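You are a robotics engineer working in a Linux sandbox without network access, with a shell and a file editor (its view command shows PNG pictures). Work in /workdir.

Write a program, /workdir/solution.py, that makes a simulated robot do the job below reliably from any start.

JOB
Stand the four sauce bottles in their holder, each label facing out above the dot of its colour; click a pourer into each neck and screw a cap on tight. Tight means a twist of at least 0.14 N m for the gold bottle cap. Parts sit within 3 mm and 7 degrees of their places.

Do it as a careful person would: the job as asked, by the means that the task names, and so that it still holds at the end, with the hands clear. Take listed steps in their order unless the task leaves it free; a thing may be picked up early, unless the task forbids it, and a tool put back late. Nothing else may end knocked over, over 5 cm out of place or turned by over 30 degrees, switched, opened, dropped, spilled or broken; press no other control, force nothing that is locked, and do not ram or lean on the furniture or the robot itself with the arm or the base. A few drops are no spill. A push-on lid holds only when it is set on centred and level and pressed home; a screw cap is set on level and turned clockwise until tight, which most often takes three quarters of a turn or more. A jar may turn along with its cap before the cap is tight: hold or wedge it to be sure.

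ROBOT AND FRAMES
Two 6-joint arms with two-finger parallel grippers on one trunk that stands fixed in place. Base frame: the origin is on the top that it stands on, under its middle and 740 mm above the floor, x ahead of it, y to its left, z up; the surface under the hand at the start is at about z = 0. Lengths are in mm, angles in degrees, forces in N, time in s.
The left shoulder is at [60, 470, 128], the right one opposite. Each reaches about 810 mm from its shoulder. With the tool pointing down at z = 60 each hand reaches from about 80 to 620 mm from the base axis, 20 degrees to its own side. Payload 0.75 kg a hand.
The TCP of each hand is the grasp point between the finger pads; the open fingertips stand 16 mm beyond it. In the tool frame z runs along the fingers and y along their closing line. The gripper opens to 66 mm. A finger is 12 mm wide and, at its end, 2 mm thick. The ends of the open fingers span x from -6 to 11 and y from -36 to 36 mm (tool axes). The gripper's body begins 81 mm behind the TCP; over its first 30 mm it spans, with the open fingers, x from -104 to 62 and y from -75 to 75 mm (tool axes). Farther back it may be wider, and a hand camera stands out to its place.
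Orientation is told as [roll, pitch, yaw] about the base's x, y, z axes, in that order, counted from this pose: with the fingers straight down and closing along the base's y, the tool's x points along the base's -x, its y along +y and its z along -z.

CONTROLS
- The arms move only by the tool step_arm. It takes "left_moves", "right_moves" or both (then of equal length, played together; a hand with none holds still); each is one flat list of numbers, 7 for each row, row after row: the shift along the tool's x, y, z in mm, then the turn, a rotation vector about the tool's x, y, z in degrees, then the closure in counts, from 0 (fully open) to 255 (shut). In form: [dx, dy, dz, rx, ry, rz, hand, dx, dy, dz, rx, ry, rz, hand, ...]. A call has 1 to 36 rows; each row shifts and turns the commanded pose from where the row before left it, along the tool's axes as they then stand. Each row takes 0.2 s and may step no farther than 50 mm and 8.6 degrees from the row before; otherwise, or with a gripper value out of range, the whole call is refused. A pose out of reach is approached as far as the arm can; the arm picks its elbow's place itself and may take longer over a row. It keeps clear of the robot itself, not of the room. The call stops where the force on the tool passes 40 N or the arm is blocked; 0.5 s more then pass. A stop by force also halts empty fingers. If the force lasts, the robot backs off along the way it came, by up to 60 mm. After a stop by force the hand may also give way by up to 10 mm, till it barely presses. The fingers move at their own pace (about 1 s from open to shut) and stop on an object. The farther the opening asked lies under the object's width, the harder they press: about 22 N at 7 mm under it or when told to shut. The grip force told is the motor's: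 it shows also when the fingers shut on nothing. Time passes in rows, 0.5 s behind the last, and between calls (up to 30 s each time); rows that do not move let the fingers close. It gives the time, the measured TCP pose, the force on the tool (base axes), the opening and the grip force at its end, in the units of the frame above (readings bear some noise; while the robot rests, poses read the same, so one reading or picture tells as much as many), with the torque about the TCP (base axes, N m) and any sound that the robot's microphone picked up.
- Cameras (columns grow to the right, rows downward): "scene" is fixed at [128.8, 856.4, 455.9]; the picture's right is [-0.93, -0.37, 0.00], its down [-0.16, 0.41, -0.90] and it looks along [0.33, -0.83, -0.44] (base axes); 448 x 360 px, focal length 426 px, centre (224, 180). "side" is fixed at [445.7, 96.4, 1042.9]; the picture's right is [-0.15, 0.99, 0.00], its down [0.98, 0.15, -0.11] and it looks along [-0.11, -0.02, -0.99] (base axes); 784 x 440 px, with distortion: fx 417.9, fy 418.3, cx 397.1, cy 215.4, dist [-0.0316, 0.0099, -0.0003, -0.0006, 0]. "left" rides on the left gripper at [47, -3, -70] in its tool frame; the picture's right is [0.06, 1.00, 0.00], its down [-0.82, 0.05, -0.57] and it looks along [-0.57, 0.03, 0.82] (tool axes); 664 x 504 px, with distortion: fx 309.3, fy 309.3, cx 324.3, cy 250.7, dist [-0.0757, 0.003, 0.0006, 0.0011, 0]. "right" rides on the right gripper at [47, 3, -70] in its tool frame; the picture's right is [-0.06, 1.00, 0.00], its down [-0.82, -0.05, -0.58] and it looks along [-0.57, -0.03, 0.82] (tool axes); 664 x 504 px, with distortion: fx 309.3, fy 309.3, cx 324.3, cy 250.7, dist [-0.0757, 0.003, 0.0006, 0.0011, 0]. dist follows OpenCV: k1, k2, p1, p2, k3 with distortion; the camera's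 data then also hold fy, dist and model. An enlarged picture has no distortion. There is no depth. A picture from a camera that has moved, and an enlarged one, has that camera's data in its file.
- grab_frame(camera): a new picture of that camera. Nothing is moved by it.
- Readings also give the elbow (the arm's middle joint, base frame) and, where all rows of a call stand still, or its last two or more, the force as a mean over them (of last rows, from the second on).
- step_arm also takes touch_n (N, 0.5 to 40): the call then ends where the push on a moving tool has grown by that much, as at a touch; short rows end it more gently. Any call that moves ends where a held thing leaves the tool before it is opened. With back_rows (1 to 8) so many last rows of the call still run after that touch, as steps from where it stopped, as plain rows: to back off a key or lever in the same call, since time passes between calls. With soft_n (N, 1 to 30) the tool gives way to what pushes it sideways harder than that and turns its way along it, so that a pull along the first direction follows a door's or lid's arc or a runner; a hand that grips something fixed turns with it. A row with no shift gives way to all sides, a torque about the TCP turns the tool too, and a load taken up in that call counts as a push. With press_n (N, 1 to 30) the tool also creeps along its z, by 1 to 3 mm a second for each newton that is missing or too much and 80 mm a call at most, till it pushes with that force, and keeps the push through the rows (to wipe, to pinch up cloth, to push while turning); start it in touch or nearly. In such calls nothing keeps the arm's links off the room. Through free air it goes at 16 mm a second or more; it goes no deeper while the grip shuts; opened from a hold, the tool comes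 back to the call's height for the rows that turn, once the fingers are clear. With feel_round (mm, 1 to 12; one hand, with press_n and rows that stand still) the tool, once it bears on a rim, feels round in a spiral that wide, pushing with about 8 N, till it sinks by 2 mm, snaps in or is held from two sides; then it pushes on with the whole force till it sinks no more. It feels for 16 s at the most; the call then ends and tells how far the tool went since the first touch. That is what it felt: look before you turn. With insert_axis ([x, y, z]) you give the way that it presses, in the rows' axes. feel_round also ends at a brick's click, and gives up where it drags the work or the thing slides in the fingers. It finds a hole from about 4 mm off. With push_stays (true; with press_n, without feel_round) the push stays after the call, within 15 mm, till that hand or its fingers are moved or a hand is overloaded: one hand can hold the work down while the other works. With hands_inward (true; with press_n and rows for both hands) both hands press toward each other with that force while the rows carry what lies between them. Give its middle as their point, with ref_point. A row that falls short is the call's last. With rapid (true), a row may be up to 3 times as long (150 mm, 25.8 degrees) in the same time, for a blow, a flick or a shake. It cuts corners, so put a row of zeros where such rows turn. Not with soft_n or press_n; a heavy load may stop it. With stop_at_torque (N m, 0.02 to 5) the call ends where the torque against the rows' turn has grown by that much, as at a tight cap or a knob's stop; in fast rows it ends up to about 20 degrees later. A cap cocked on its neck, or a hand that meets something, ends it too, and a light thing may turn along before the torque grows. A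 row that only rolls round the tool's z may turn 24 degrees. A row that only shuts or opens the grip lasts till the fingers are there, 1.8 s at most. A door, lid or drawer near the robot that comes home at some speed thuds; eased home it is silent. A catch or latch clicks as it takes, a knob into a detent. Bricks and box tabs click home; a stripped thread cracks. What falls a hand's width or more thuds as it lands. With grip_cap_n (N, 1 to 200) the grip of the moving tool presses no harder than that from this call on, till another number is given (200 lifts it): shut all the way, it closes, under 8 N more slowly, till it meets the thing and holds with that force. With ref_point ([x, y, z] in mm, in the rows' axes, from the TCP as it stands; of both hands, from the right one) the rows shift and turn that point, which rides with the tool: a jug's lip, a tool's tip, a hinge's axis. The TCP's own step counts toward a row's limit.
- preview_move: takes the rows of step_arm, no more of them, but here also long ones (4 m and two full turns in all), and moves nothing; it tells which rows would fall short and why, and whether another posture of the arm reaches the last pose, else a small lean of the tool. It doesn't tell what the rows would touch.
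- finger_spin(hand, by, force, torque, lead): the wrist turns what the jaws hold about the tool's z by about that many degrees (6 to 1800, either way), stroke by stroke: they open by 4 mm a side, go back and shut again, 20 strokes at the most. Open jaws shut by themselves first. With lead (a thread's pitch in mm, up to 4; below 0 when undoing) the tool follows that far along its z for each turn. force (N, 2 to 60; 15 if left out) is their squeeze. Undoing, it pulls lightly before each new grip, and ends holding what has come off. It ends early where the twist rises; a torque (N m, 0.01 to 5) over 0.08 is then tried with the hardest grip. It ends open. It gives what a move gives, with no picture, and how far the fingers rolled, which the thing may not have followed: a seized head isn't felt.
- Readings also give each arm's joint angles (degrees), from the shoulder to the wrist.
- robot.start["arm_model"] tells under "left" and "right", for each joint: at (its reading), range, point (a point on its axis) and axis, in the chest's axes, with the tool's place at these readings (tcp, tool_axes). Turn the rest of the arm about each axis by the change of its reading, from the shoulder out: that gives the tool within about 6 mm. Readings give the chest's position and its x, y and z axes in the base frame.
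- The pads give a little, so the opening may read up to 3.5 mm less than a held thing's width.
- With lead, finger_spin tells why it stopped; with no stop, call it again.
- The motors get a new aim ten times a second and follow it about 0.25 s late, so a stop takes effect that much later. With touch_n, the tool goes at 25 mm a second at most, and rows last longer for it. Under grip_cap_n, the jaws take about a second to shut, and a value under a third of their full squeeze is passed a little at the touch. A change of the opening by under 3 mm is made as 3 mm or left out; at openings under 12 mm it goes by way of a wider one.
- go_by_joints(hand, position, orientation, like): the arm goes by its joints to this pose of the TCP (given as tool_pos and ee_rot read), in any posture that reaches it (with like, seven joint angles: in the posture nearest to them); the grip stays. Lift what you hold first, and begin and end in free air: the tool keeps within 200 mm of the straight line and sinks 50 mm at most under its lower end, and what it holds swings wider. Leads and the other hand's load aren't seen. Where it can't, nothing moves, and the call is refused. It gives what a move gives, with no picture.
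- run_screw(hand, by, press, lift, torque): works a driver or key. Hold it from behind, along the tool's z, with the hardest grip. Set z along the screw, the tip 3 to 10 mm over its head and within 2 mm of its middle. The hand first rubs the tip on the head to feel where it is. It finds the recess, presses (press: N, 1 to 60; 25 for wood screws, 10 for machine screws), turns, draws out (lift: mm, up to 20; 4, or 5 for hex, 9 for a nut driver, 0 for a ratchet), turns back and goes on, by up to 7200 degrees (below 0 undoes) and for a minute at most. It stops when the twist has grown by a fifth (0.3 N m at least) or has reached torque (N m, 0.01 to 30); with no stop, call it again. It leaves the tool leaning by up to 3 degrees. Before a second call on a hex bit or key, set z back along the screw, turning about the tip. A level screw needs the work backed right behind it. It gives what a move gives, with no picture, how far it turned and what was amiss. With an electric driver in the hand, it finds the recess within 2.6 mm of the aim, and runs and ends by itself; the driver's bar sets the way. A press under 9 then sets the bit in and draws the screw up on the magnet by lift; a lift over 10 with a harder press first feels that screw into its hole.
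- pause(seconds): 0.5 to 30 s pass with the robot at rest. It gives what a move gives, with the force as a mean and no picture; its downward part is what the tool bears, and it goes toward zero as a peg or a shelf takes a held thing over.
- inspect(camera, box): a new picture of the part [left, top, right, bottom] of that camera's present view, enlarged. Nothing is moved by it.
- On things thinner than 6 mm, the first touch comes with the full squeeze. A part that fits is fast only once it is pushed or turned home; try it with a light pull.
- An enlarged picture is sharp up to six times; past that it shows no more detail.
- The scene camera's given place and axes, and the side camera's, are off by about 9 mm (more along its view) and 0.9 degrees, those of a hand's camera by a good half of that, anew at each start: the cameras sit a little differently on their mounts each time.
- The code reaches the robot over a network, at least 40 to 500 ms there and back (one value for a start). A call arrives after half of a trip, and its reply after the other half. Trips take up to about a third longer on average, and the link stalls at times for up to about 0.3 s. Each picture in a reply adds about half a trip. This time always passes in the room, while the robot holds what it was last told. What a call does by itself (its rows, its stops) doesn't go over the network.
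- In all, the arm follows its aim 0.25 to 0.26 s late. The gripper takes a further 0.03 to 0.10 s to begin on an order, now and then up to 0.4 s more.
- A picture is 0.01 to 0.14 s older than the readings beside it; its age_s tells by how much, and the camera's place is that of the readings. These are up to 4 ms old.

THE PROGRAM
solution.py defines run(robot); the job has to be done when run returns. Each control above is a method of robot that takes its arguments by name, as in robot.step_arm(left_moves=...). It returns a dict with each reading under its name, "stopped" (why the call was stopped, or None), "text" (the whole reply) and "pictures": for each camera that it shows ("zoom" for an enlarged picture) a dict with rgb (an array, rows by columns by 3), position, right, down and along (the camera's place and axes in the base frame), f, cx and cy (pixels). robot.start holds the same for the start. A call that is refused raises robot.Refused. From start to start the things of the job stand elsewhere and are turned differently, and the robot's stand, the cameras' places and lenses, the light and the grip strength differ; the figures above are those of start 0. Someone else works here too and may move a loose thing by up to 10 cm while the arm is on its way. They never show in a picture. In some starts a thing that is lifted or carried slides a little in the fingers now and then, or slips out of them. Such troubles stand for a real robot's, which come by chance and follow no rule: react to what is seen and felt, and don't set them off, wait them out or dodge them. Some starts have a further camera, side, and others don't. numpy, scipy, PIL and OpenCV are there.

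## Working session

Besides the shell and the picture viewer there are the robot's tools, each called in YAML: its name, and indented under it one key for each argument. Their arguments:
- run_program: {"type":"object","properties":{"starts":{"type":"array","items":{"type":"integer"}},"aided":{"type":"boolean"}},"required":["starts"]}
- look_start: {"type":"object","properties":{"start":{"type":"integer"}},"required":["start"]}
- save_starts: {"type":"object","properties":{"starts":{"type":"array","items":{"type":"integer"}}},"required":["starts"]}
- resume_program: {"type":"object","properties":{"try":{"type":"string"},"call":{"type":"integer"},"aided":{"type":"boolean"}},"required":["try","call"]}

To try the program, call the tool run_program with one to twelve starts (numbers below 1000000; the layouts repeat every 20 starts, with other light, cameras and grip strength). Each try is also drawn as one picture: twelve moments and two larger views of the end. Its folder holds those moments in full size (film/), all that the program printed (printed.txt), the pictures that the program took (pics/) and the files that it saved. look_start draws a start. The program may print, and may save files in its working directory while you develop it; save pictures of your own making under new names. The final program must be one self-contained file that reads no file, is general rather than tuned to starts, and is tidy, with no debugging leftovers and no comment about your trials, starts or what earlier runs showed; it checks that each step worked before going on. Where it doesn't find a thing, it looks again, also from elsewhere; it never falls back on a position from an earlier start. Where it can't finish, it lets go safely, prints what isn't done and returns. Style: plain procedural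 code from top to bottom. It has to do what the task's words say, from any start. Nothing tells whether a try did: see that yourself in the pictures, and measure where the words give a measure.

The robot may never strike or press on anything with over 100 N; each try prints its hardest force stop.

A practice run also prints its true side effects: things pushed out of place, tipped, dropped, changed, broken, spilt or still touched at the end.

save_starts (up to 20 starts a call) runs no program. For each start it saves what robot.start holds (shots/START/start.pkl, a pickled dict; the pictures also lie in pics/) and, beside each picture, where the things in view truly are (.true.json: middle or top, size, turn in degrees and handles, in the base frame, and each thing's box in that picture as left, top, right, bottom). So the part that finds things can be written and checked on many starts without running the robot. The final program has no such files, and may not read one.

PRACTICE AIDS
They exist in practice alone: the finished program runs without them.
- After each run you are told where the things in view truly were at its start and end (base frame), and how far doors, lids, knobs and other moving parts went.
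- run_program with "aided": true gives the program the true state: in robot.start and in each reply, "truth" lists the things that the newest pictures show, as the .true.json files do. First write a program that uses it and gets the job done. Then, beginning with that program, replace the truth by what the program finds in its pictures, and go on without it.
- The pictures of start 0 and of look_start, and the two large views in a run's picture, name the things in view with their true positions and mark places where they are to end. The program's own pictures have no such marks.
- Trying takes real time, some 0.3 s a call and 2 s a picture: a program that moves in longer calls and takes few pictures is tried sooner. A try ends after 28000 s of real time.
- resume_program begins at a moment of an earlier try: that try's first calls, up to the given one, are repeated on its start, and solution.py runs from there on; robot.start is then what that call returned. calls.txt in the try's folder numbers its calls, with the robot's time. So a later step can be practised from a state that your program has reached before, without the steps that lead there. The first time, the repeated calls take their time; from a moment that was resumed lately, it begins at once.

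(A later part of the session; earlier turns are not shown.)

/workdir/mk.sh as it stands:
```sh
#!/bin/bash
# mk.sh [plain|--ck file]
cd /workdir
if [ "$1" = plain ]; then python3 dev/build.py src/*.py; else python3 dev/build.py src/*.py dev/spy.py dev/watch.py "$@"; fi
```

```bash
cd /workdir && cat src/f_job.py
```

```text
# ---------------------------------------------------------------- keeping track

def on_holder(job, thing):
    return thing.kind in SEATS and gap_to(job.holder, np.r_[thing.p[:2], 0][None])[0] < 0


def loose_parts(job, kind):
    fitted = [slot.parts[kind] for slot in job.slots if kind in slot.parts]
    return [thing for thing in job.things if thing.kind == kind and not any(thing is other for other in fitted)]


def shift_holder(job, p, yaw):
    """Give the holder a new pose; what stands in it goes along."""
    holder, carried = job.holder, [arm.load for arm in job.arms]
    for thing in job.things:
        if on_holder(job, thing) and not any(thing is other for other in carried):
            thing.p, thing.yaw = p + about_z(yaw - holder.yaw) @ (thing.p - holder.p), thing.yaw + yaw - holder.yaw
    holder.p, holder.yaw = p, yaw


def locate(job, view, thing, reach, rise=0.):
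    """Correct a thing's pose from a view."""
    if thing is job.holder:
        fit = fit_outline(view, holder_outline, thing.p * [1, 1, 0], about_z(thing.yaw),
                          [reach, reach, 2, .005, .005, .05], (12, 8, 5, 3, 2, 2))
        if fit and fit.count > 40:
            return shift_holder(job, fit.p, thing.yaw + wrap(bearing(fit.R[:, 0]) - thing.yaw))
    else:
        fit = seek_part(view, thing.kind, thing.p, reach, rise)
        if fit:
            thing.p = fit.p
            if thing.kind == 'bottle' and not on_holder(job, thing):
                turned = wrap(bottle_yaw([view], fit.p) - thing.yaw, np.pi / 2)
                thing.yaw += turned
                if abs(turned) > 12 * DEG and label_is_known(thing):
                    thing.faces, thing.tint = np.zeros(4), None
                    raise Trouble('a bottle has been turned')
            return None
    raise Lost(f'a {thing.kind} is not where it was')


def locate_neighbours(job, view, thing):
    for other in job.things:
        if other.kind in SEATS and other is not thing and not on_holder(job, other) and apart(other.p, thing.p) < 140:
            fit = seek_part(view, other.kind, other.p, 10)
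            if fit and fit.score > .7:
                other.p = fit.p


def take_stock(job, views):
    """List the loose parts anew from pictures of the whole table; looks again from elsewhere if some are missing."""
    kept = [thing for thing in job.things if thing.kind not in SEATS or on_holder(job, thing)]
    wanted = {kind: len(POCKETS) - sum(thing.kind == kind for thing in kept) for kind in SEATS}
    found = spot_parts(views, kept)
    if any(sum(part.kind == kind for part in found) < count for kind, count in wanted.items()):
        more = [hide_fingers(view) for view in scan(job, .4)]
        found += spot_parts(more, kept + found)
    for part in (part for kind, count in wanted.items() for part in [part for part in found if part.kind == kind][:count]):
        for old in job.things:
            turned = wrap(part.yaw - old.yaw, np.pi / 2)
            if old.kind == part.kind == 'bottle' and apart(old.p, part.p) < 8 and abs(turned) < 8 * DEG:
                part.yaw, part.faces, part.tint = old.yaw, old.faces, old.tint
        kept.append(part)
    job.things = kept


def look_over(job):
    """Find the holder and the loose parts again."""
    views = [hide_fingers(view) for view in scan(job)]
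    fits = [fit for fit in map(spot_holder, views) if fit]
    if fits:
        fit = max(fits, key=lambda fit: fit.count)
        shift_holder(job, fit.p * [1, 1, 0], job.holder.yaw + wrap(bearing(fit.R[:, 0]) - job.holder.yaw, np.pi))
    take_stock(job, views)


# ---------------------------------------------------------------- taking and leaving

PAD = np.array([3., 0., 11.])


def holds(arm, kind):
    return abs(arm.width - HOLDS[kind].width) < 4.5


def load_pose(arm):
    p, R = tool_pose(arm)
    return p + R @ arm.grip.p, bearing((R @ arm.grip.R)[:, 0])


def measure_load(arm, view):
    """Correct the pose of the held part in the hand."""
    kind, grip, (p, R) = arm.load.kind, arm.grip, tool_pose(arm)

    def outline(eye):
        return [(grip.p - PAD + points @ grip.R.T, tangents @ grip.R.T, look)
                for points, tangents, look in OUTLINES[kind](grip.R.T @ (eye + PAD - grip.p))]

    if not holds(arm, kind):
        raise Lost(f'a {kind} has slipped out of the fingers')
    fit = seek_outline(view, outline, p + R @ PAD, R, (6, 1, 10), [3, .7, 3, 0, .01, 0])
    if fit and fit.score > LEAST_MATCH[kind] * .7:
        arm.grip = Record(p=R.T @ (fit.p + fit.R @ (grip.p - PAD) - p), R=R.T @ fit.R @ grip.R)


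def close_in(job, arm, thing, grip, yaw):
    """From just above a thing, put the fingers round it and shut them."""
    at, R = hand_pose(grip, thing.p, yaw)
    move_to(arm, at, R)
    trim(arm, PAD, at + R @ PAD, 1.2, 1.5 if thing.kind == 'pourer' else 3)
    set_opening(arm, 0)
    if not holds(arm, thing.kind):
        raise Lost(f'the fingers missed a {thing.kind}')
    arm.grip = grip


def pick_up(job, way):
    arm, thing, hold = way.arm, way.thing, HOLDS[way.thing.kind]

    def yaw():
        return thing.yaw if thing.kind in ('bottle', 'holder') else way.yaw

    make_way(job, arm)
    arm.opening = 66.
    travel(job, arm, way_down(arm, way.grip, thing.p, yaw(), hold.far))
    view = hide_fingers(snap(arm))
    locate(job, view, thing, 18)
    locate_neighbours(job, view, thing)
    if rate_grip(job, arm, thing.kind, way.grip, thing.p, yaw(), [thing]) == np.inf:
        raise Trouble(f'there is no room for the hand at a {thing.kind}')
    at, R = hand_pose(way.grip, thing.p, yaw())
    arm.opening = hold.opening
    move_to(arm, at - R[:, 2] * hold.near, R, FAST / 2)
    locate(job, hide_fingers(snap(arm), arm.width), thing, 6, 2.5)
    close_in(job, arm, thing, way.grip, yaw())
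    arm.load = thing


def carry_to(job, arm, p, yaw, height):
    """Bring the held thing to this height above a place and take a picture there."""
    path = way_down(arm, arm.grip, p + UP * height, yaw) or way_down(arm, arm.grip, p, yaw, height)
    if path is None:
        raise Trouble(f'a place is out of the {arm.name} arm\'s reach')
    travel(job, arm, path)
    view = snap(arm)
    measure_load(arm, view)
    return view


def lower_to(arm, p, yaw, free=True):
    move_to(arm, *hand_pose(arm.grip, p, yaw), free=free)


def let_go(arm, opening):
    """Open the fingers and draw back a little, so that the hand does not sink as its push is released."""
    if arm.load is not None:
        arm.load.p, arm.load.yaw = load_pose(arm)
    arm.load, arm.opening, unknown = None, opening, arm.command is None
    step(arm, [[0, 0, back, 0, 0, 0] for back in (-6 * unknown, 0, 0, 0, 0, -16, -16)])
    arm.command = None


def set_down(job, arm, spot, yaw):
    thing = arm.load
    carry_to(job, arm, spot, yaw, 35)
    lower_to(arm, spot - 2 * UP, yaw, free=False)
    let_go(arm, HOLDS[thing.kind].opening)
    thing.p[2] = 0
    rise(job, arm)
    if not label_is_known(thing):
        thing.tint = None


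def relay(job, things, takers):
    """Set the first of these things that can be fetched down where one of its takers can grip it from straight above."""
    for thing, arms in zip(things, takers):
        plan = plan_relay(job, thing, arms)
        if plan:
            pick_up(job, plan[0])
            return set_down(job, plan[0].arm, *plan[1:])
    raise Lost(f'no way was found to fetch a {things[0].kind}')


def bring_holder_in_reach(job):
    """Move the holder, if need be, to where a hand can turn over each slot."""
    stations = plan_holder(job)
    if not stations:
        return
    goal, job.things = stations[-1], job.things + stations
    try:
        for thing in in_the_way(job, stations):
            relay(job, [thing], [job.arms])
    finally:
        job.things = job.things[:-len(stations)]
    way = plan_holder_grip(job, goal)
    if way is None:
        raise Trouble('no way was found to move the holder')
    pick_up(job, way)
    arm = way.arm
    for station in [job.holder] + stations:
        move_to(arm, *hand_pose(arm.grip, station.p + 6 * UP, station.yaw), free=False)
    lower_to(arm, goal.p - UP, goal.yaw, free=False)
    let_go(arm, HOLDS['holder'].opening)
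    rise(job, arm)
    locate(job, hide_fingers(snap(arm), arm.width), job.holder, 10)
    if min(slack(arms_for(job, slot)[0], slot_place(job, slot, 'cap')) for slot in job.slots) < 3:
        raise Trouble('the holder is still out of reach')


# ---------------------------------------------------------------- the three steps

def stand_bottle(job, way, slot):
    arm, bottle = way.arm, way.thing
    pick_up(job, way)
    for _ in range(3):
        locate(job, carry_to(job, arm, slot_place(job, slot, 'bottle'), job.holder.yaw, 80), job.holder, 10)
        lower_to(arm, slot_place(job, slot, 'bottle') + 32 * UP, job.holder.yaw)
        view = snap(arm)
        measure_load(arm, view)
        locate(job, view, job.holder, 3)
        seat = slot_place(job, slot, 'bottle')
        trim(arm, arm.grip.p, seat + 32 * UP, 1, 4)
        lower_to(arm, seat - 2 * UP, job.holder.yaw, free=False)
        measure_load(arm, snap(arm))
        if load_pose(arm)[0][2] < seat[2] + 6:
            break
    else:
        raise Trouble('a bottle does not go into its pocket')
    let_go(arm, 54)
    rise(job, arm)
    bottle.p = seat
    locate(job, hide_fingers(snap(arm), arm.width), bottle, 6)
    bottle.faces = np.array([.25, 0, 0, 0])
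    read_label(job, bottle)
    if abs(wrap(bottle.yaw - job.holder.yaw)) > 40 * DEG:
        raise Trouble('a label does not face out')
    bottle.p, bottle.yaw = seat, job.holder.yaw
    slot.parts['bottle'] = bottle


def unwound_yaw(arm, p):
    """The hand's yaw over a place at which the wrist has its longest clockwise turn ahead."""
    return inverse(arm, np.r_[p[:2], 150], downward(0))[5] - arm.joint_errors[5] + 160 * DEG


def hold_over(job, arm, base, height):
    """Centre the held part this high above its seat on another part; gives the seat and the yaw."""
    yaw = unwound_yaw(arm, base.p)
    rise_to_seat = UP * (SEATS[arm.load.kind] - SEATS[base.kind])
    view = carry_to(job, arm, base.p + rise_to_seat - 24 * heading(yaw), yaw, 50)
    locate(job, view, base, 14, 2)
    seat = base.p + rise_to_seat
    lower_to(arm, seat + 42 * UP, yaw)
    lower_to(arm, seat + height * UP, yaw)
    measure_load(arm, snap(arm))
    trim(arm, arm.grip.p, seat + height * UP, .7, 2.5)
    return seat, yaw


def click_pourer(job, way, slot):
    arm, pourer = way.arm, way.thing
    pick_up(job, way)
    seat, _ = hold_over(job, arm, slot.parts['bottle'], 14)
    for force in (20, 28):
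        clicked = 'snap' in str(step(arm, np.zeros((10, 6)), press_n=force, feel_round=3).get('heard'))
        if clicked:
            break
    let_go(arm, 40)
    find_command(arm)
    locate(job, hide_fingers(snap(arm), arm.width), pourer, 8, 8)
    if not clicked and pourer.p[2] > seat[2] + 1.5:
        raise Trouble('a pourer has not clicked home')
    slot.parts['pourer'] = pourer


def roll(arm, angle, rate, lead=0., **options):
    """Turn the hand about its own axis, rate at most in a row, going lead along it for each turn."""
    count = int(np.clip(np.ceil(abs(angle) / rate), 1, 36))
    reply = step(arm, [[0, 0, lead * angle / count / (2 * np.pi), 0, 0, angle / count / DEG]] * count, **options)
    arm.command = None
    return reply


def twist(arm):
    """One clockwise stroke with a cap in the fingers; tells whether the cap then stands a firm twist."""
    if not roll(arm, 152 * DEG - arm.q[5], 9 * DEG, 3, stop_at_torque=.25)['stopped']:
        return False
    for _ in range(3):
        reply = step(arm, [[0, 0, 0, 0, 0, 2]] * 2 + [[0] * 6] * 2)
        if reply[arm.name + '_ft_torque'][2] > .3:
            roll(arm, -3 * DEG, 3 * DEG)
            return True
    return False


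def regrip_cap(job, arm, cap, wrist):
    """Let go of a cap, turn the wrist to this reading above it and see where the cap is."""
    cap.p = load_pose(arm)[0]
    let_go(arm, 48)
    roll(arm, wrist - arm.q[5], 23 * DEG)
    find_command(arm)
    locate(job, hide_fingers(snap(arm), arm.width), cap, 5, 9)


def grip_cap(job, arm, cap):
    close_in(job, arm, cap, make_grip('cap'), bearing(tool_pose(arm)[1][:, 0]))


def set_cap_on(job, way, slot):
    arm = way.arm
    pick_up(job, way)
    seat, yaw = hold_over(job, arm, slot.parts['pourer'], 20)
    lower_to(arm, seat + 7 * UP, yaw, free=False)
    slot.parts['cap'], arm.load = way.thing, None
    screw_tight(job, arm, slot)


def resume_cap(job, slot):
    """Take hold again of a cap that sits on its neck, and screw it on."""
    cap = slot.parts['cap']
    arm = max(job.arms, key=lambda arm: slack(arm, cap.p))
    make_way(job, arm)
    arm.opening = 48
    travel(job, arm, way_down(arm, make_grip('cap'), cap.p, unwound_yaw(arm, cap.p), 40))
    locate(job, hide_fingers(snap(arm), arm.width), cap, 10, 9)
    grip_cap(job, arm, cap)
    screw_tight(job, arm, slot)


def screw_tight(job, arm, slot):
    cap, home = slot.parts['cap'], slot.parts['pourer'].p[2] + SEATS['cap'] - SEATS['pourer']
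    for _ in range(9):
        tight = twist(arm)
        regrip_cap(job, arm, cap, -160 * DEG)
        if tight and cap.p[2] < home + 4:
            return
        if tight:
            roll(arm, 150 * DEG - arm.q[5], 23 * DEG)
            find_command(arm)
            grip_cap(job, arm, cap)
            roll(arm, -160 * DEG - arm.q[5], 12 * DEG, 3)
            regrip_cap(job, arm, cap, -160 * DEG)
        grip_cap(job, arm, cap)
    raise Trouble('a cap does not come tight')


# ---------------------------------------------------------------- the job

STEPS = {'bottle': stand_bottle, 'pourer': click_pourer, 'cap': set_cap_on}
PATIENCE = 14


def pair_up(job, kind, slots):
    """Which loose part may go to which of these slots."""
    parts = loose_parts(job, kind)
    if kind != 'bottle':
        return list(product(parts, slots))
    for bottle in parts:
        if bottle.tint is None:
            read_label(job, bottle)
    parts = [bottle for bottle in parts if bottle.tint is not None]
    return min((list(zip(parts, order)) for order in permutations(slots, len(parts))), default=[],
               key=lambda pairs: sum(np.linalg.norm(bottle.tint - SAUCE_TINTS[slot.colour]) for bottle, slot in pairs))


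def advance(job, kind, slots):
    """Fit a part of this kind at one of these slots, or bring one nearer."""
    for slot in slots:
        if kind in slot.parts:
            resume_cap(job, slot)
            return slot.done.append(kind)
    pairs = pair_up(job, kind, slots)
    if not pairs:
        raise Lost(f'no {kind} was found')
    options = [(plan_direct(job, part, slot), slot) for part, slot in pairs if kind != 'bottle' or label_is_known(part)]
    options = [(way, slot) for way, slot in options if way]
    if not options:
        pairs.sort(key=lambda pair: min(apart(pair[0].p, arm.shoulder) for arm in arms_for(job, pair[1])))
        return relay(job, [part for part, _ in pairs], [arms_for(job, slot) for _, slot in pairs])
    way, slot = min(options, key=lambda option: option[0].cost + apart(option[0].thing.p, option[0].arm.shoulder) / 80)
    STEPS[kind](job, way, slot)
    return slot.done.append(kind)


def free_hands(job):
    """Set down what a hand still holds, and lift both hands clear."""
    for arm in job.arms:
        if arm.load is not None and arm.load is not job.holder and holds(arm, arm.load.kind):
            found = plan_spot(job, arm, arm.load, arm.grip, *free_spots(job, arm.load, [arm]))
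            if found:
                set_down(job, arm, *found)
        if arm.opening == 0:
            let_go(arm, min(arm.width + 16, 66))
        rise(job, arm)


def persist(job, action, *arguments):
    """Do an action; after a trouble get ready to try again. Tells whether it went well."""
    try:
        if job.unsettled:
            free_hands(job)
        if job.lost:
            look_over(job)
        job.unsettled = job.lost = False
        action(job, *arguments)
        return True
    except (Trouble, job.refused) as trouble:
        job.troubles.append(str(trouble))
        dropped = any(arm.load is not None and not holds(arm, arm.load.kind) for arm in job.arms)
        job.unsettled, job.lost = True, job.lost or dropped or isinstance(trouble, Lost)
        return False


def get_bearings(job):
    views = [hide_fingers(view) for view in survey(job)]
    job.things += spot_leaflet(views[:12])
    take_stock(job, views[:12])
    read_dots(job, views)


def park_both(job):
    for arm in job.arms:
        arm.opening = 66.
        park(job, arm)


def run(robot):
    job = Record(arms=[make_arm(robot, 'left', 1), make_arm(robot, 'right', -1)], things=[make_thing('post', (0, 0, 0))],
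                 slots=[], troubles=[], unsettled=False, lost=False, refused=robot.Refused)
    for action in (get_bearings, bring_holder_in_reach):
        any(persist(job, action) for _ in range(3))
    for level, kind in enumerate(STEPS):
        while len(job.troubles) < PATIENCE and any(len(slot.done) == level for slot in job.slots):
            persist(job, advance, kind, [slot for slot in job.slots if len(slot.done) == level])
    job.lost = False
    any(persist(job, park_both) for _ in range(3))
    undone = [f'the {kind} at the {COLOURS[slot.colour]} dot' for slot in job.slots for kind in STEPS if kind not in slot.done]
    if undone or not job.slots:
        print('Not done:', ', '.join(undone) or 'everything', '- last trouble:', job.troubles[-1])
    else:
        print('Done: four bottles stand in the holder, with pourers clicked in and caps tight.')
```

```bash
cd /workdir && cat src/d1_fit.py src/d2_see.py src/e_plan.py
```

```text
# ---------------------------------------------------------------- close looks

def contour(half, power, count):
    """Points round a circle (power 2) or a rounded square, with their outward directions."""
    angles = (np.arange(count) + .5) * 2 * np.pi / count
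    rays = np.column_stack([np.cos(angles), np.sin(angles), 0 * angles])
    points = rays * half / (abs(rays) ** power).sum(1, keepdims=True) ** (1 / power)
    return points, unit(np.sign(rays) * abs(rays) ** (power - 1))


def circle(radius, height, count, look, eye=None):
    """A level circle, or the half of it that faces an eye."""
    points, out = contour(radius, 2, count)
    keep = np.full(count, True) if eye is None else ((eye - points) * out).sum(1) > 0
    return points[keep] + UP * height, np.cross(UP, out[keep]), look


def paler(inner, outer):
    return inner[..., 2] - outer[..., 2]


def deeper(inner, outer):
    return outer[..., 2] - inner[..., 2]


def yellower(inner, outer):
    return tints(outer)[1] - tints(inner)[1]


def shinier(inner, outer):
    return np.maximum(inner[..., 0] - outer[..., 0], yellower(inner, outer) / 2)


PALE, DEEP, YELLOW, SHINY = ((contrast, is_anything, is_anything) for contrast in (paler, deeper, yellower, shinier))


def neck_outline(eye):
    return [circle(12.7, 104, 40, PALE), circle(9.4, 104, 30, DEEP), circle(16, 89.5, 40, PALE, eye)]


def pourer_outline(eye):
    return [circle(12.9, 11, 36, PALE), circle(3.2, 23, 20, DEEP)]


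def cap_outline(eye):
    return [circle(15.7, 32, 48, SHINY), circle(16.2, 0, 40, YELLOW, eye)]


OUTLINES = {'bottle': neck_outline, 'pourer': pourer_outline, 'cap': cap_outline}
LEAST_MATCH = {'bottle': .3, 'pourer': .7, 'cap': .55}


def match(view, outline, places, R):
    """How well an outline lies on the view's edges at each of these places, from 0 to 1."""
    middle, scores = places.mean(0), []
    for points, tangents, (contrast, inside, outside) in outline(R.T @ (view.p - middle)):
        if len(points):
            normal = edge_frames(view, middle + points @ R.T, tangents @ R.T)[2]
            pixels = project(view, places[:, None] + points @ R.T)
            inner, outer = sample(view.rgb, pixels - 1.5 * normal), sample(view.rgb, pixels + 1.5 * normal)
            scores.append(np.clip(contrast(inner, outer) / .25, -.5, 1) * inside(inner) * outside(outer))
    return np.nan_to_num(np.hstack(scores)).mean(1)


def seek_outline(view, outline, p, R, reach, spread):
    """Seek an outline within reach of a pose, along the pose's axes, and fit it there."""
    step = max(1., np.linalg.norm(view.p - p) / 260)
    places = p + np.array(list(product(*(np.arange(-(size // step), size // step + 1) * step for size in reach)))) @ R.T
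    fit = fit_outline(view, outline, places[match(view, outline, places, R).argmax()], R, spread, (3, 2, 2))
    if fit:
        fit.score = match(view, outline, fit.p[None], fit.R)[0]
    return fit


def seek_part(view, kind, p, reach, rise=0.):
    """The fit of an upright part within reach of a place and within rise of its height, or None."""
    fit = seek_outline(view, OUTLINES[kind], p, np.eye(3), (reach, reach, rise * (rise > 3)), [3, 3, rise, 0, 0, 0])
    return fit if fit and fit.score > LEAST_MATCH[kind] else None


def bottle_yaw(views, p):
    """The yaw of a bottle but for quarter turns: the direction that most edges round its neck take."""
    x, y = stencil(64, .5)
    yaws, counts = np.arange(180) * .5 * DEG, np.zeros(180)
    for view in views:
        plan = np.log(sample(view.rgb, project(view, p + np.dstack([x, y, 72 + 0 * x]))))
        slope_x, slope_y = np.nan_to_num(np.gradient(cv2.GaussianBlur(plan, (0, 0), 1.2), axis=(0, 1)))
        eye, keep, angle = view.p - p, np.hypot(x, y) < 30, np.arctan2(slope_y, slope_x)
        for height, radius in ((88, 16.5), (96, 15), (104, 14)):
            scale = (eye[2] - 72) / (eye[2] - height)
            keep &= np.hypot(x - eye[0] * (1 - scale), y - eye[1] * (1 - scale)) > radius * scale
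        level = abs(np.cos(angle - np.arctan2(y - eye[1], x - eye[0])[..., None])) > .12
        weight = np.minimum(np.hypot(slope_x, slope_y), .08) ** 2 * keep[..., None] * level
        counts += np.bincount(np.round(angle / yaws[1]).astype(int).ravel() % 180, weight.ravel(), 180)
    return yaws[(np.exp(20 * np.cos(4 * (yaws[:, None] - yaws))) @ counts).argmax()]


# ---------------------------------------------------------------- finding the parts

def votes(views, height, test):
    """For each cell at this height, the share of the views in which it passes a colour test."""
    plans = np.array([from_above(view, height) for view in views])
    return test(plans).sum(0) / np.maximum(np.isfinite(plans[..., 1]).sum(0), 1)


def shows(view, points):
    return np.isfinite(sample(view.rgb, project(view, np.atleast_2d(points))[None])).all()


def spot_leaflet(views):
    """The leaflet tent, by the white front of its footprint."""
    plan, best = votes(views, 2, is_white) - votes(views, 2, is_table), (.6, None, None)
    for yaw in np.arange(-45, 46, 1.5) * DEG:
        x, y = stencil(85, CELL, yaw)
        inner, outer = ((x > -rim) & (x < 100) & (abs(y) < LEAFLET_HALF + rim) for rim in (0, 18))
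        score = stands_out(plan, inner & ((x < 18) | (abs(y) > LEAFLET_HALF - 18)), outer & ~inner)
        if score.max() > best[0]:
            best = score.max(), GRID.reshape(-1, 3)[score.argmax()], yaw
    return [] if best[1] is None else [make_thing('leaflet', *best[1:])]


def confirm_part(views, kind, p):
    """The part that stands near p, if one of the steepest views shows its outline."""
    top = p + UP * SHAPES[kind][-1][3]
    views = sorted((view for view in views if shows(view, top)), key=lambda view: apart(view.p, p))[:3]
    fits = [fit for fit in (seek_part(view, kind, p, 15) for view in views) if fit]
    if not fits:
        return None
    fit = max(fits, key=lambda fit: fit.score - apart(fit.view.p, p) / 1000)
    part = make_thing(kind, fit.p, bottle_yaw(views, fit.p) if kind == 'bottle' else 0.)
    part.score = fit.score
    return part


def spot_parts(views, known):
    """The bottles, caps and pourers that stand clear of the known things, the likeliest first.

    A part is where no view sees through to the table and many views show its colour.
    """
    def solid(*heights):
        return np.min([np.clip(1 - votes(views, height, is_table) / .5, 0, 1) for height in heights], 0)

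    radius = np.hypot(*stencil(16, CELL))
    plans = {'bottle': (solid(25, 50, 75), 17, 33, 45),
             'cap': (np.minimum(votes(views, 12, is_gold), votes(views, 26, is_gold)) * solid(16), 13, 22, 30),
             'pourer': (votes(views, 11, is_white) * solid(11), 11, 17, 24)}
    found = []
    for kind, (plan, core, near, far) in plans.items():
        score = stands_out(plan, radius < core, (radius > near) & (radius < far))
        peaks = (score >= cv2.dilate(score, (radius < near).astype('u1'))) & (score > .2)
        for value, p in sorted(zip(score[peaks], GRID[peaks]), key=lambda peak: -peak[0]):
            part = room_for(p[None] + 5 * UP, known + found) > core * .6 and confirm_part(views, kind, p)
            if part and room_for(part.p[None] + 5 * UP, known + found) > core * .6:
                part.score *= value
                found.append(part)
    return sorted(found, key=lambda part: -part.score)


# ---------------------------------------------------------------- colours and labels

COLOURS = ('brown', 'red', 'yellow', 'blue')
# Red and blue tint of each colour: for the sauce against the table, for the dot against the wood.
SAUCE_TINTS = np.array([[.45, -.05], [1.1, .15], [.35, -1.35], [.15, .5]])
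DOT_TINTS = np.array([[.04, .16], [.7, .4], [-.05, -.8], [-.5, .9]])


def sharpness(job, eye, point, out, spare):
    """How well an upright face at this point shows from an eye, in pixels for each mm of its height."""
    return 309 * max((eye - point) @ out, 0) / np.sum((eye - point) ** 2) * in_sight(job, eye, point[None], spare)


def read_dots(job, views):
    """Turn the holder's yaw so that its dots are on its -y side, and give each slot its colour."""
    holder, R = job.holder, about_z(job.holder.yaw)
    patch = np.array(list(product((-3, 0, 3, -20, -17, 17, 20), (0,), (-2, 0, 2)))) @ R.T
    seen = np.full((2, 4, 3), np.nan)
    for (face, side), k in product(enumerate((-1, 1)), range(4)):
        dot = holder.p + R @ [-side * POCKETS[k], side * HOLDER_HALF[1], 16]

        def worth(eye):
            return sharpness(job, eye, dot, R[:, 1] * side, holder)

        def quality(view):
            return worth(view.p) * view.f[0] / 309 * shows(view, dot + patch)

        if max(map(quality, views)) < .2 and not (face and np.nanmax(abs(seen[0]), initial=0) > .5):
            views = views + [view for view in [look_sideways(job, dot, 110, worth)] if view]
        view = max(views, key=quality)
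        if quality(view) > .12:
            colours = np.log(sample(view.rgb, project(view, dot + patch)[None])[0])
            seen[face, k] = np.median(colours[:9], 0) - np.median(colours[9:], 0)
    face = np.nansum(np.linalg.norm(seen, axis=2) - .2, 1).argmax()
    dots = seen[face][:, ::2] - seen[face][:, 1:2]
    order = min(permutations(range(4)), key=lambda order: np.nansum((dots - DOT_TINTS[list(order)]) ** 2))
    holder.yaw += np.pi * face
    job.slots = [Record(x=x, colour=colour, parts={}, done=[]) for x, colour in zip(POCKETS, order)]


def bottle_faces(bottle):
    """The middle and the outward direction of each face, beginning with its -y side."""
    return [(bottle.p + out * 21.5 + UP * 53, out) for out in (heading(bottle.yaw + k * np.pi / 2) for k in (-1, 0, 1, 2))]


def weigh_faces(job, view, bottle):
    """Add to each face what this view tells for its bearing the label: lines of print, or none."""
    down, across = stencil(50, .5)
    for k, (middle, out) in enumerate(bottle_faces(bottle)):
        if sharpness(job, view.p, middle, out, bottle) > .2:
            face = sample(view.rgb, project(view, middle - UP * down[..., None] + np.cross(UP, out) * across[..., None]))
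            fine, coarse = (cv2.GaussianBlur(face[:, 32:69, 1].mean(1), (1, 0), 0, sigmaY=size).ravel() for size in (1.5, 4))
            bottle.faces[k] += np.nan_to_num(np.clip(np.log10(np.std((fine - coarse)[12:-8]) / .018), -.6, .6))


def sauce_tint(view, p):
    """The red and blue tint of the most colourful part of a bottle."""
    across = unit(np.cross(UP, view.p - p))
    points = p + np.array([across * side + UP * height for side, height in product(range(-14, 15, 2), range(20, 72, 2))])
    tint = np.column_stack(tints(sample(view.rgb, project(view, points)[None])[0]))
    strength = np.linalg.norm(tint, axis=1)
    return np.median(tint[strength >= np.nanpercentile(strength, 75)], 0)


def label_is_known(bottle):
    return np.diff(np.sort(bottle.faces))[-1] > .3


def read_label(job, bottle):
    """Look at a bottle from the side till it is clear which face bears the label, as far as it can be seen there.

    The bottle's yaw is then turned to put the label on its -y side.
    """
    eyes, misses = [], 0

    def worth(eye):
        shown = [sharpness(job, eye, middle, out, bottle) for (middle, out), weight
                 in zip(bottle_faces(bottle), bottle.faces) if weight > bottle.faces.max() - .2]
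        return sum(min(value, .5) for value in shown if value > .25) * all(apart(eye, old) > 70 for old in eyes)

    while not label_is_known(bottle) and len(eyes) < 5:
        view = look_sideways(job, bottle.p + UP * 55, 68, worth)
        if view is None:
            break
        eyes.append(view.p)
        fit = seek_part(view, 'bottle', bottle.p, 14)
        misses += fit is None
        if misses == 2:
            raise Lost('a bottle is not where it was')
        if fit:
            bottle.p, bottle.tint = fit.p, sauce_tint(view, fit.p)
            bottle.yaw += wrap(bottle_yaw([view], fit.p) - bottle.yaw, np.pi / 2)
            weigh_faces(job, view, bottle)
    face = bottle.faces.argmax()
    bottle.yaw, bottle.faces = bottle.yaw + face * np.pi / 2, np.roll(bottle.faces, -face)


# ---------------------------------------------------------------- planning grips

# For each kind: the fingertips' height above its foot, its place along the tool's x, its width there,
# the opening to come down with, and how far above the grip the first and the last look are taken.
HOLDS = {'bottle': Record(height=50, ahead=3., width=43, opening=57, far=110, near=62),
         'cap': Record(height=13, ahead=1., width=32, opening=52, far=110, near=32),
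         'pourer': Record(height=14, ahead=2.5, width=12.5, opening=34, far=110, near=28),
         'holder': Record(height=16, ahead=3., width=29.4, opening=46, far=130, near=40)}
LEANS = np.array(sorted(range(-49, 50, 7), key=abs)) * DEG
# The height of each part's foot when it is in its place.
SEATS = {'bottle': POCKET_FLOOR, 'pourer': 105., 'cap': 100.}
UPRIGHT_REACH = 550.


def make_grip(kind, lean=0., quarter=0, along=0.):
    """A way to hold a thing, told as the pose of its foot in the tool's axes."""
    hold, R = HOLDS[kind], downward(quarter * np.pi / 2, lean)
    return Record(p=[hold.ahead, 0, 11] - R.T @ [along, 0, hold.height * (1 + abs(np.sin(lean)) / 5) + 5], R=R.T)


def hand_pose(grip, p, yaw):
    """Where the tool is when the thing that it holds stands at p, turned by yaw."""
    R = about_z(yaw) @ grip.R.T
    return p - R @ grip.p, R


def way_down(arm, grip, p, yaw, back=0.):
    """Readings from travelling height down to back short of a grip, or None if that is out of reach."""
    at, R = hand_pose(grip, p, yaw)
    if joints_for(arm, at, R) is None:
        return None
    end = at - R[:, 2] * back
    lowest = (end + np.vstack([hand_points(66), load_points(arm)]) @ R.T)[:, 2].min()
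    return straight(arm, end + UP * max(TRAVEL_HEIGHT - lowest, 1), end, R, 28 * DEG)


def rate_grip(job, arm, kind, grip, p, yaw, spare):
    """What it costs to have the hand at this grip; infinite if it cannot be there."""
    at, R = hand_pose(grip, p, yaw)
    q, hold = joints_for(arm, at, R), HOLDS[kind]
    if q is None or abs(q[5]) > JOINT_HIGH[5] - 8 * DEG or joints_for(arm, at + UP * 25, R) is None:
        return np.inf
    ways = way_down(arm, grip, p, yaw), way_down(arm, grip, p, yaw, hold.far)
    if ways[0] is None or ways[1] is None:
        return np.inf
    approach = subdivide([ways[1][-1], q], 3 * DEG)
    room = min(room_along(job, arm, [*ways[0], *approach], hold.opening, spare), room_along(job, arm, ways[1], 66, spare),
               (at + HAND_BODY @ R.T)[:, 2].min() - 10)
    limits = np.minimum(q - JOINT_LOW, JOINT_HIGH - q)[[0, 2, 4]].min()
    return np.inf if room < 1 else 60 / min(room, 30) + abs(q[5]) / 2 + 6 / (1 + limits / DEG)


def best_yaw(job, arm, kind, grip, p, spare):
    return min((rate_grip(job, arm, kind, grip, p, yaw, spare), yaw) for yaw in ALL_ROUND)


def ways_to_pick(job, arm, thing, lean):
    """The ways for an arm to take a thing with this lean, the cheapest first."""
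    if apart(thing.p, arm.shoulder) > 610 + WRIST_TO_TCP * abs(np.sin(lean)):
        return []
    quarters, yaws = (range(4), [thing.yaw]) if thing.kind == 'bottle' else ([0], ALL_ROUND)
    ways = [Record(arm=arm, thing=thing, grip=make_grip(thing.kind, lean, quarter), yaw=yaw)
            for quarter, yaw in product(quarters, yaws)]
    for way in ways:
        way.cost = rate_grip(job, arm, thing.kind, way.grip, thing.p, way.yaw, [thing])
    return sorted((way for way in ways if way.cost < np.inf), key=lambda way: way.cost)


def slack(arm, points):
    """How far places lie inside the part of the table over which the arm can point straight down."""
    x, y = np.moveaxis((points - arm.shoulder - arm.foot_error)[..., :2], -1, 0)
    distance, waist = np.hypot(x, y), abs(np.arctan2(y, x) - arm.joint_errors[0])
    return np.min([UPRIGHT_REACH - distance, (JOINT_HIGH[0] - waist) * distance, distance - 190], 0)


def slot_place(job, slot, kind):
    return job.holder.p + heading(job.holder.yaw) * slot.x + UP * SEATS[kind]


def arms_for(job, slot):
    """The arms that can work at a slot, leaving out one that is at full stretch if the other is not."""
    slacks = np.array([slack(arm, slot_place(job, slot, 'cap')) for arm in job.arms])
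    return [arm for arm, own in zip(job.arms, slacks) if own >= min(slacks.max(), 20)]


def plan_direct(job, thing, slot):
    """The cheapest way to take a part from straight above and bring it to a slot, or None."""
    ways = [way for arm in arms_for(job, slot) for way in ways_to_pick(job, arm, thing, 0.)]
    if thing.kind == 'bottle':
        for way in ways:
            way.cost += rate_grip(job, way.arm, 'bottle', way.grip, slot_place(job, slot, 'bottle'), job.holder.yaw, [thing]) / 3
    return min((way for way in ways if way.cost < np.inf), key=lambda way: way.cost, default=None)


def free_spots(job, thing, takers):
    """Clear places on the table for a thing, in reach of one of the takers, and how far from ideal each is."""
    spots = GRID[::5, ::5].reshape(-1, 3)
    gaps = np.min([gap_to(other, spots + UP * 10) for other in job.things if other is not thing], 0)
    slacks = np.max([slack(taker, spots) for taker in takers], 0)
    keep = (gaps > 42) & (slacks > 0) & (spots[:, 0] > 130) & (spots[:, 0] < 500) & (abs(spots[:, 1]) < 420)
    return spots[keep], (2 * np.maximum(75 - gaps, 0) + np.maximum(25 - slacks, 0))[keep]


def plan_spot(job, arm, thing, grip, spots, flaws):
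    """The best of these spots to set a thing down on with this grip, and its yaw there; or None."""
    distances = np.linalg.norm((spots - arm.shoulder)[:, :2], axis=1)
    span = 580 + WRIST_TO_TCP * np.hypot(*grip.R[2, :2])
    flaws = flaws + np.maximum(distances - span + 60, 0) + np.linalg.norm(spots - thing.p, axis=1) / 10
    order = [k for k in np.argsort(flaws) if distances[k] < span and abs(bearing(spots[k] - arm.shoulder)) < 72 * DEG]
    for k in order[:60:4]:
        cost, yaw = best_yaw(job, arm, thing.kind, grip, spots[k], [thing])
        if cost < 9:
            return spots[k], yaw
    return None


def plan_relay(job, thing, takers):
    """A way to take a thing, and a spot and yaw to set it down at for one of the takers."""
    spots, flaws = free_spots(job, thing, takers)
    elsewhere = np.linalg.norm(spots - thing.p, axis=1) > 35
    ways = [(way.cost + 7 * abs(lean), way) for lean, arm in product(LEANS, job.arms)
            for way in ways_to_pick(job, arm, thing, lean)[:1]]
    for _, way in sorted(ways, key=lambda item: item[0]):
        found = plan_spot(job, way.arm, thing, way.grip, spots[elsewhere], flaws[elsewhere])
        if found:
            return way, *found
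    return None


def plan_holder(job):
    """Where the holder should stand so that a hand can turn over each slot, as near as may be to where it is.

    Gives the holder at a few points of its way there, or nothing if it may stay.
    """
    holder = job.holder
    moves = np.array(list(product(np.arange(-140, 141, 5), np.arange(-140, 141, 5), np.arange(-45, 46, 3) * DEG)))
    along = np.column_stack([np.cos(holder.yaw + moves[:, 2]), np.sin(holder.yaw + moves[:, 2]), 0 * moves[:, 2]])
    slots = (holder.p + moves * [1, 1, 0])[:, None] + along[:, None] * np.array(POCKETS)[:, None]
    fixed = [thing for thing in job.things if thing.kind in ('post', 'leaflet')]
    slacks = np.min([np.max([slack(arm, slots) for arm in job.arms], 0)]
                    + [gap_to(thing, slots.reshape(-1, 3) + UP * height).reshape(-1, 4) - need
                       for thing in fixed for height, need in ((20, 35), (215, 100))], (0, 2))
    size = np.hypot(np.hypot(*moves.T[:2]) / 45, moves[:, 2] / (27 * DEG))
    if slacks[size.argmin()] > 7:
        return []
    costs = size + 2 * np.maximum(size - 1, 0) + np.maximum(22 - slacks, 0) / 15 + 100 * (slacks < 12)
    best = (np.inf,)
    for k in np.argsort(costs)[:400]:
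        way = [make_thing('holder', holder.p + moves[k] * [share, share, 0], holder.yaw + moves[k, 2] * share)
               for share in (.2, .4, .6, .8, 1)]
        best = min(best, (costs[k] + .4 * len(in_the_way(job, way)), k, way))
    return best[2]


def in_the_way(job, way):
    """The loose parts that the holder would brush on its way."""
    return [thing for thing in job.things if thing.kind in SEATS
            and room_for(thing.p[None] + 10 * UP, way) < SHAPES[thing.kind][0][0] * 1.3 + 4
            and room_for(thing.p[None] + 10 * UP, way) < gap_to(job.holder, thing.p[None] + 10 * UP)[0] - 1]


def plan_holder_grip(job, goal):
    """A way to take the holder by a wall between two pockets and carry it to its goal, or None."""
    ways = []
    for arm, lean, quarter, along in product(job.arms, LEANS[:7], (1, 3), (0, -74, 74)):
        grip = make_grip('holder', lean, quarter, along)
        cost = sum(rate_grip(job, arm, 'holder', grip, at.p, at.yaw, [job.holder]) for at in (job.holder, goal))
        rolls = [inverse(arm, *hand_pose(grip, at.p, at.yaw))[5] for at in (job.holder, goal)]
        if cost < np.inf and abs(rolls[0] - rolls[1]) < np.pi:
            ways.append(Record(arm=arm, thing=job.holder, grip=grip, yaw=job.holder.yaw, cost=cost + abs(lean) * 20 + abs(along) / 30))
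    return min(ways, key=lambda way: way.cost, default=None)
```

```bash
cd /workdir && cat dev/spy.py dev/watch.py dev/data.py dev/build.py dev/plot.py
```

```text
import pickle, time, traceback, base64
T0 = time.time()
np.set_printoptions(precision=2, suppress=True, linewidth=200)
class Spy:
    def __init__(s, robot, first=0):
        s.r = robot; s.start = robot.start; s.Refused = robot.Refused; s.n = first; s.calls = []; s.truth = robot.start.get('truth'); s.job = None
    def __getattr__(s, name):
        def f(**kw):
            t0 = time.time(); r = getattr(s.r, name)(**kw); s.n += 1; r['wall'] = time.time() - t0
            if r.get('pictures'): s.truth = r.get('truth')
            st = {a.name: (None if a.command is None else a.command.copy(), a.extra_lag.copy()) for a in s.job.arms} if s.job else None
            s.calls.append((s.n, name, kw, {k: v for k, v in r.items() if k not in ('pictures', 'scene', 'side', 'left', 'right')}, st))
            return r
        return f
SPY = []
def note(*a):
    def fmt(x):
        if isinstance(x, (float, np.floating)): return '%.2f' % x
        if isinstance(x, (list, tuple)): return '[' + ' '.join(fmt(y) for y in x) + ']'
        return str(x)
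    open('say.txt', 'a').write('%d ' % (SPY[0].n if SPY else 0) + ' '.join(fmt(x) for x in a) + '\n')
def brief(reply):
    keep = [l for l in reply['text'].split('\n') if not any(l.startswith(k) for k in ('left_', 'right_', 'chest', 'clock', 'truth', 'left joints', 'right joints'))]
    return ' | '.join(keep)[:600]
def state_of(job):
    robots = [a.robot for a in job.arms]; views = job.views
    for a in job.arms: a.robot = None
    job.views = []
    s = pickle.dumps(job)
    for a, r in zip(job.arms, robots): a.robot = r
    job.views = views
    return s
def checkpoint(job, tag):
    SPY[0].pause(seconds=.5)
    open('ck_%d.pkl' % SPY[0].n, 'wb').write(state_of(job)); note('CHECKPOINT', tag)
def dump(job):
    pickle.dump(SPY[0].calls, open('calls.pkl', 'wb')); open('ck_end.pkl', 'wb').write(state_of(job))
    note('real', time.time() - T0, 'cpu', time.process_time())
def begin(robot):
    first = globals().get('RESUME_AT', 0)
    spy = Spy(robot, first); SPY.append(spy)
    if first:
        job = pickle.loads(base64.b64decode(RESUME_STATE))
        for a in job.arms: a.robot = spy; take_readings(a, spy.start)
    else:
        job = Record(arms=[make_arm(spy, 'left', 1), make_arm(spy, 'right', -1)], views=[], things=[make_thing('post', (0, 0, 0))])
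    spy.job = job
    return job

# ---- logging only: compares the program's own estimates with the truth
KINDS = {'holder': 'holder', 'sauce bottle': 'bottle', 'pourer': 'pourer', 'cap': 'cap', 'leaflet': 'leaflet'}
W = Record(job=None, shift=np.zeros(3))
def truth_near(kind, p):
    c = [t for t in SPY[0].truth or [] if any(t['name'].endswith(k) and v == kind for k, v in KINDS.items())]
    if not c: return None
    def foot(t): return np.r_[t['centre'][:2], t['foot_top_z'][0]] + W.shift
    t = min(c, key=lambda t: np.linalg.norm(foot(t) - p))
    return Record(p=foot(t), yaw=t['yaw'] * DEG, tilt=t['tilt'], name=t['name'])
def versus(kind, p, yaw=None):
    t = truth_near(kind, p)
    if t is None: return ''
    return 'err %s tilt %s' % ((p - t.p).round(1), t.tilt) + ('' if yaw is None or kind in ('cap', 'pourer') else ' dyaw %.0f' % (wrap(yaw - t.yaw) / DEG))
def watch(name, before=None, after=None):
    f = globals()[name]
    def g(*a, **k):
        if before: before(*a, **k)
        r = f(*a, **k)
        if after: after(r, *a, **k)
        return r
    globals()[name] = g
    for key, value in STEPS.items():
        if value is f: STEPS[key] = g
def after_survey(r, job):
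    h = [t for c in SPY[0].calls for t in c[3].get('truth') or [] if t['name'].endswith('holder')]
    if h: W.shift = job.shift = job.holder.p - np.r_[h[0]['centre'][:2], 0]
    note('survey', job.holder.p, job.holder.yaw / DEG, 'shift', W.shift)
watch('survey', after=after_survey)
watch('take_stock', after=lambda r, job, views: note('stock', ' '.join('%s(%.0f,%.0f)' % (t.kind[0], *t.p[:2]) for t in job.things)))
watch('read_dots', after=lambda r, job, views: note('dots', job.holder.yaw / DEG, [s.colour for s in job.slots]))
watch('read_label', after=lambda r, job, b: note('label', b.p, b.faces, b.tint, versus('bottle', b.p, b.yaw)))
watch('pick_up', before=lambda job, w: note('PICK', w.thing.kind, w.arm.name, w.thing.p, 'lean %.0f cost %.0f' % (np.arcsin(np.hypot(*w.grip.R[2, :2])) / DEG, w.cost)))
watch('set_down', before=lambda job, arm, spot, yaw: note('SET DOWN', spot))
watch('seek_outline', after=lambda r, *a: setattr(W, 'score', r and round(float(r.score), 2)))
watch('fit_outline', after=lambda r, *a: setattr(W, 'count', r and (int(r.count), round(float(r.share), 2))))
watch('locate', after=lambda r, job, view, t, reach, rise=0: note('  locate', t.kind, t.p, W.count if t.kind == 'holder' else W.score, versus(t.kind, t.p, t.yaw)))
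watch('measure_load', after=lambda r, arm, view: note('  in hand', arm.grip.p, 'lean %.1f' % (np.arcsin(np.hypot(*(tool_pose(arm)[1] @ arm.grip.R)[2, :2])) / DEG), W.score, 'w', arm.width, 'at', load_pose(arm)[0], versus(arm.load.kind, *load_pose(arm))))
watch('trim', before=lambda *a: setattr(W, 'n', SPY[0].n), after=lambda r, *a: note('  trim', r, SPY[0].n - W.n))
watch('close_in', after=lambda r, job, arm, *a: note('  closed', arm.width, SPY[0].calls[-1][3][arm.name + '_grasp_force']))
watch('let_go', before=lambda arm, o: note('  let go at', load_pose(arm)[0] if hasattr(arm, 'grip') else '', SPY[0].calls[-1][3].get(arm.name + '_force')))
def after_step(r, arm, rows, **k):
    if r['stopped'] or r.get('heard') or k or (len(rows) == 4 and rows[0][5] == 2):
        note('  step', k, 'roll %.0f' % (arm.q[5] / DEG), 'foot', load_pose(arm)[0] if hasattr(arm, 'grip') else '', 'tq %.2f' % r[arm.name + '_ft_torque'][2], 'w', arm.width, brief(r)[:330])
watch('step', after=after_step)
def after_persist(ok, job, action, *a):
    if not ok: note('TROUBLE', job.troubles[-1], getattr(W, 'score', None), getattr(W, 'count', None))
    clock = [c[3]['clock'] for c in SPY[0].calls if 'clock' in c[3]]
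    note('== done', [len(s.done) for s in job.slots], 'clock', clock[-1] if clock else 0)
    checkpoint(job, '')
def before_persist(job, *a):
    if W.job is None and 'RESUME_AT' in globals():
        vars(job).update(vars(pickle.loads(base64.b64decode(RESUME_STATE)))); job.refused = SPY[0].Refused; W.shift = getattr(job, 'shift', W.shift)
        for arm in job.arms: arm.robot = SPY[0]; take_readings(arm, SPY[0].start)
        globals()['get_bearings'] = lambda job: None
    W.job = SPY[0].job = job
watch('persist', before=before_persist, after=after_persist)
if 'RESUME_FLAG' in globals(): get_bearings = lambda job: None
def state_of(job):
    c = Record(**{k: v for k, v in vars(job).items() if k != 'refused'}); robots = [a.robot for a in job.arms]
    for a in job.arms: a.robot = None
    s = pickle.dumps(c)
    for a, r in zip(job.arms, robots): a.robot = r
    return s
def checkpoint(job, tag):
    last = [c for c in SPY[0].calls if 'left_tool_pos' in c[3]]
    if last: open('ck_%d.pkl' % last[-1][0], 'wb').write(state_of(job))
plain_run = run
def run(robot):
    spy = Spy(robot, globals().get('RESUME_AT', 0)); SPY.append(spy)
    try:
        plain_run(spy)
    except Exception:
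        note(traceback.format_exc()); print(traceback.format_exc())
    print('troubles:', W.job.troubles)
    dump(W.job)
import sys,glob,json,pickle,os,re
sys.path.insert(0,'/workdir/dev')
for f in sorted(glob.glob('/workdir/src/*.py')): exec(compile(open(f).read(),f,'exec'))
from common import tile,save
np.set_printoptions(precision=2,suppress=True,linewidth=220)
def note(*a): pass
KINDS = {'holder': 'holder', 'sauce bottle': 'bottle', 'pourer': 'pourer', 'cap': 'cap', 'leaflet': 'leaflet'}
def true_things(truth, shift=0):
    out = []
    for t in truth or []:
        kind = [v for k, v in KINDS.items() if t['name'].endswith(k)]
        if not kind: continue
        th = make_thing(kind[0], np.r_[t['centre'][:2], t['foot_top_z'][0]] + shift, t['yaw'] * DEG); th.name = t['name']; th.tilt = t['tilt']; th.raw=t
        if th.kind == 'leaflet': th.yaw += np.pi / 2; th.p -= heading(th.yaw) * 96
        out.append(th)
    return out
def read_picture(f):
    j=json.load(open(f[:-4]+'.json')); j['rgb']=cv2.imread(f)[:,:,::-1].copy()
    for k in ('position','right','down','along'): j[k]=np.array(j[k],float)
    return j
def load_run(run):
    """views of a run, calibrated as at its end"""
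    d=f'/workdir/runs/{run}/'; job=pickle.load(open(d+'ck_end.pkl','rb')); C=pickle.load(open(d+'calls.pkl','rb'))
    fs=[f for f in sorted(glob.glob(d+'pics/*.png'),key=lambda f:int(os.path.basename(f).split('_')[0])) if not os.path.basename(f).startswith('000')]
    P=[c for c in C if c[1] in ('grab_frame','inspect')]; fs=fs[len(fs)-len(P):]
    arms={a.name:a for a in job.arms}; views=[]; k=0
    for c in C:
        if 'left_tool_pos' in c[3]:
            for a in job.arms: take_readings(a,c[3])
        if c[1] in ('grab_frame','inspect'):
            f=fs[k]; k+=1
            if c[2]['camera'] not in arms: continue
            v=make_view(arms[c[2]['camera']],read_picture(f)); v.n=c[0]; v.file=f; v.zoom=c[1]=='inspect'; v.width=v.arm.width; v.kw=c[2]
            v.truth=true_things(c[3].get('truth'),getattr(job,'shift',0)); views.append(v)
    return job,views
def crop(view,centre,half,size=400,overlay=(),gain=110):
    """picture round a 3D point, half in mm, with polylines"""
    c=project(view,centre); s=size/2/(half*view.f[0]/np.linalg.norm(centre-view.p))
    M=np.array([[s,0,size/2-s*c[0]],[0,s,size/2-s*c[1]]]); raw=cv2.imread(view.file)[:,:,::-1] if hasattr(view,'file') else np.clip(view.rgb*gain,0,255).astype('u1')
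    im=cv2.warpAffine(np.ascontiguousarray(raw),M,(size,size),flags=cv2.INTER_CUBIC)
    for pts,col in overlay:
        px=project(view,pts) if pts.shape[-1]==3 else pts
        for u in px*s+M[:,2]:
            if np.isfinite(u).all() and abs(u).max()<5000: cv2.circle(im,(int(u[0]*16),int(u[1]*16)),20,col,-1,cv2.LINE_AA,4)
    return im
def ring(p,r,h,n=40,R=np.eye(3)):
    a=np.arange(n)*2*np.pi/n; return p+np.column_stack([r*np.cos(a),r*np.sin(a),h+0*a])@R.T

def cached(run):
    f=f'/tmp/cache_{run}.pkl'
    return load_run(run)
RUNS=lambda pat:[os.path.basename(d) for d in sorted(glob.glob('/workdir/runs/'+pat))]
import sys,base64
# build.py file... [--ck runs/x/ck_N.pkl]
a=sys.argv[1:];ck=None
if '--ck' in a: i=a.index('--ck');ck=a[i+1];a=a[:i]+a[i+2:]
s=''.join(('\nRESUME_FLAG=1\n' if ck and 'watch' in f else '')+open('/workdir/'+f).read() for f in a)
if ck: s+='\nRESUME_AT=%s\nRESUME_STATE=%r\n'%(ck.split('_')[-1][:-4],base64.b64encode(open(ck,'rb').read()))
compile(s,'solution.py','exec');open('/workdir/solution.py','w').write(s)
import numpy as np, cv2
COL={'r':(0,0,220),'b':(220,0,0),'g':(0,150,0),'k':(0,0,0),'m':(200,0,200),'c':(180,160,0)}
def panel(series,title='',w=480,h=360):
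    im=np.full((h,w,3),255,np.uint8); xs=np.concatenate([s[0] for s in series]); ys=np.concatenate([s[1] for s in series])
    if not len(xs): return im
    x0,x1,y0,y1=xs.min(),xs.max()+1e-6,ys.min(),ys.max()+1e-6
    P=lambda x,y:(int(45+(x-x0)/(x1-x0)*(w-60)),int(h-25-(y-y0)/(y1-y0)*(h-50)))
    def ticks(a,b):
        s=10**np.floor(np.log10((b-a)/2)); s*=[1,2,5][min(2,int((b-a)/s/7))]; return np.arange(np.ceil(a/s)*s,b,s)
    for t in ticks(x0,x1): cv2.line(im,P(t,y0),P(t,y1),(225,)*3); cv2.putText(im,'%g'%round(t,4),(P(t,0)[0]-10,h-8),0,.38,0)
    for t in ticks(y0,y1): cv2.line(im,P(x0,t),P(x1,t),(225,)*3); cv2.putText(im,'%g'%round(t,4),(2,P(0,t)[1]+4),0,.38,0)
    for x,y,f in series:
        for a,b in zip(x,y):
            cv2.circle(im,P(a,b),3,COL[f[0]],1) if f[1]=='o' else cv2.drawMarker(im,P(a,b),COL[f[0]],cv2.MARKER_TILTED_CROSS,6)
    cv2.putText(im,title,(50,15),0,.5,0); return im
def sheet(panels,cols,name):
    while len(panels)%cols: panels.append(np.full_like(panels[0],255))
    cv2.imwrite(name,np.vstack([np.hstack(panels[i:i+cols]) for i in range(0,len(panels),cols)]))
```

```bash
cd /workdir && ./mk.sh
```

```text
(no output)
```

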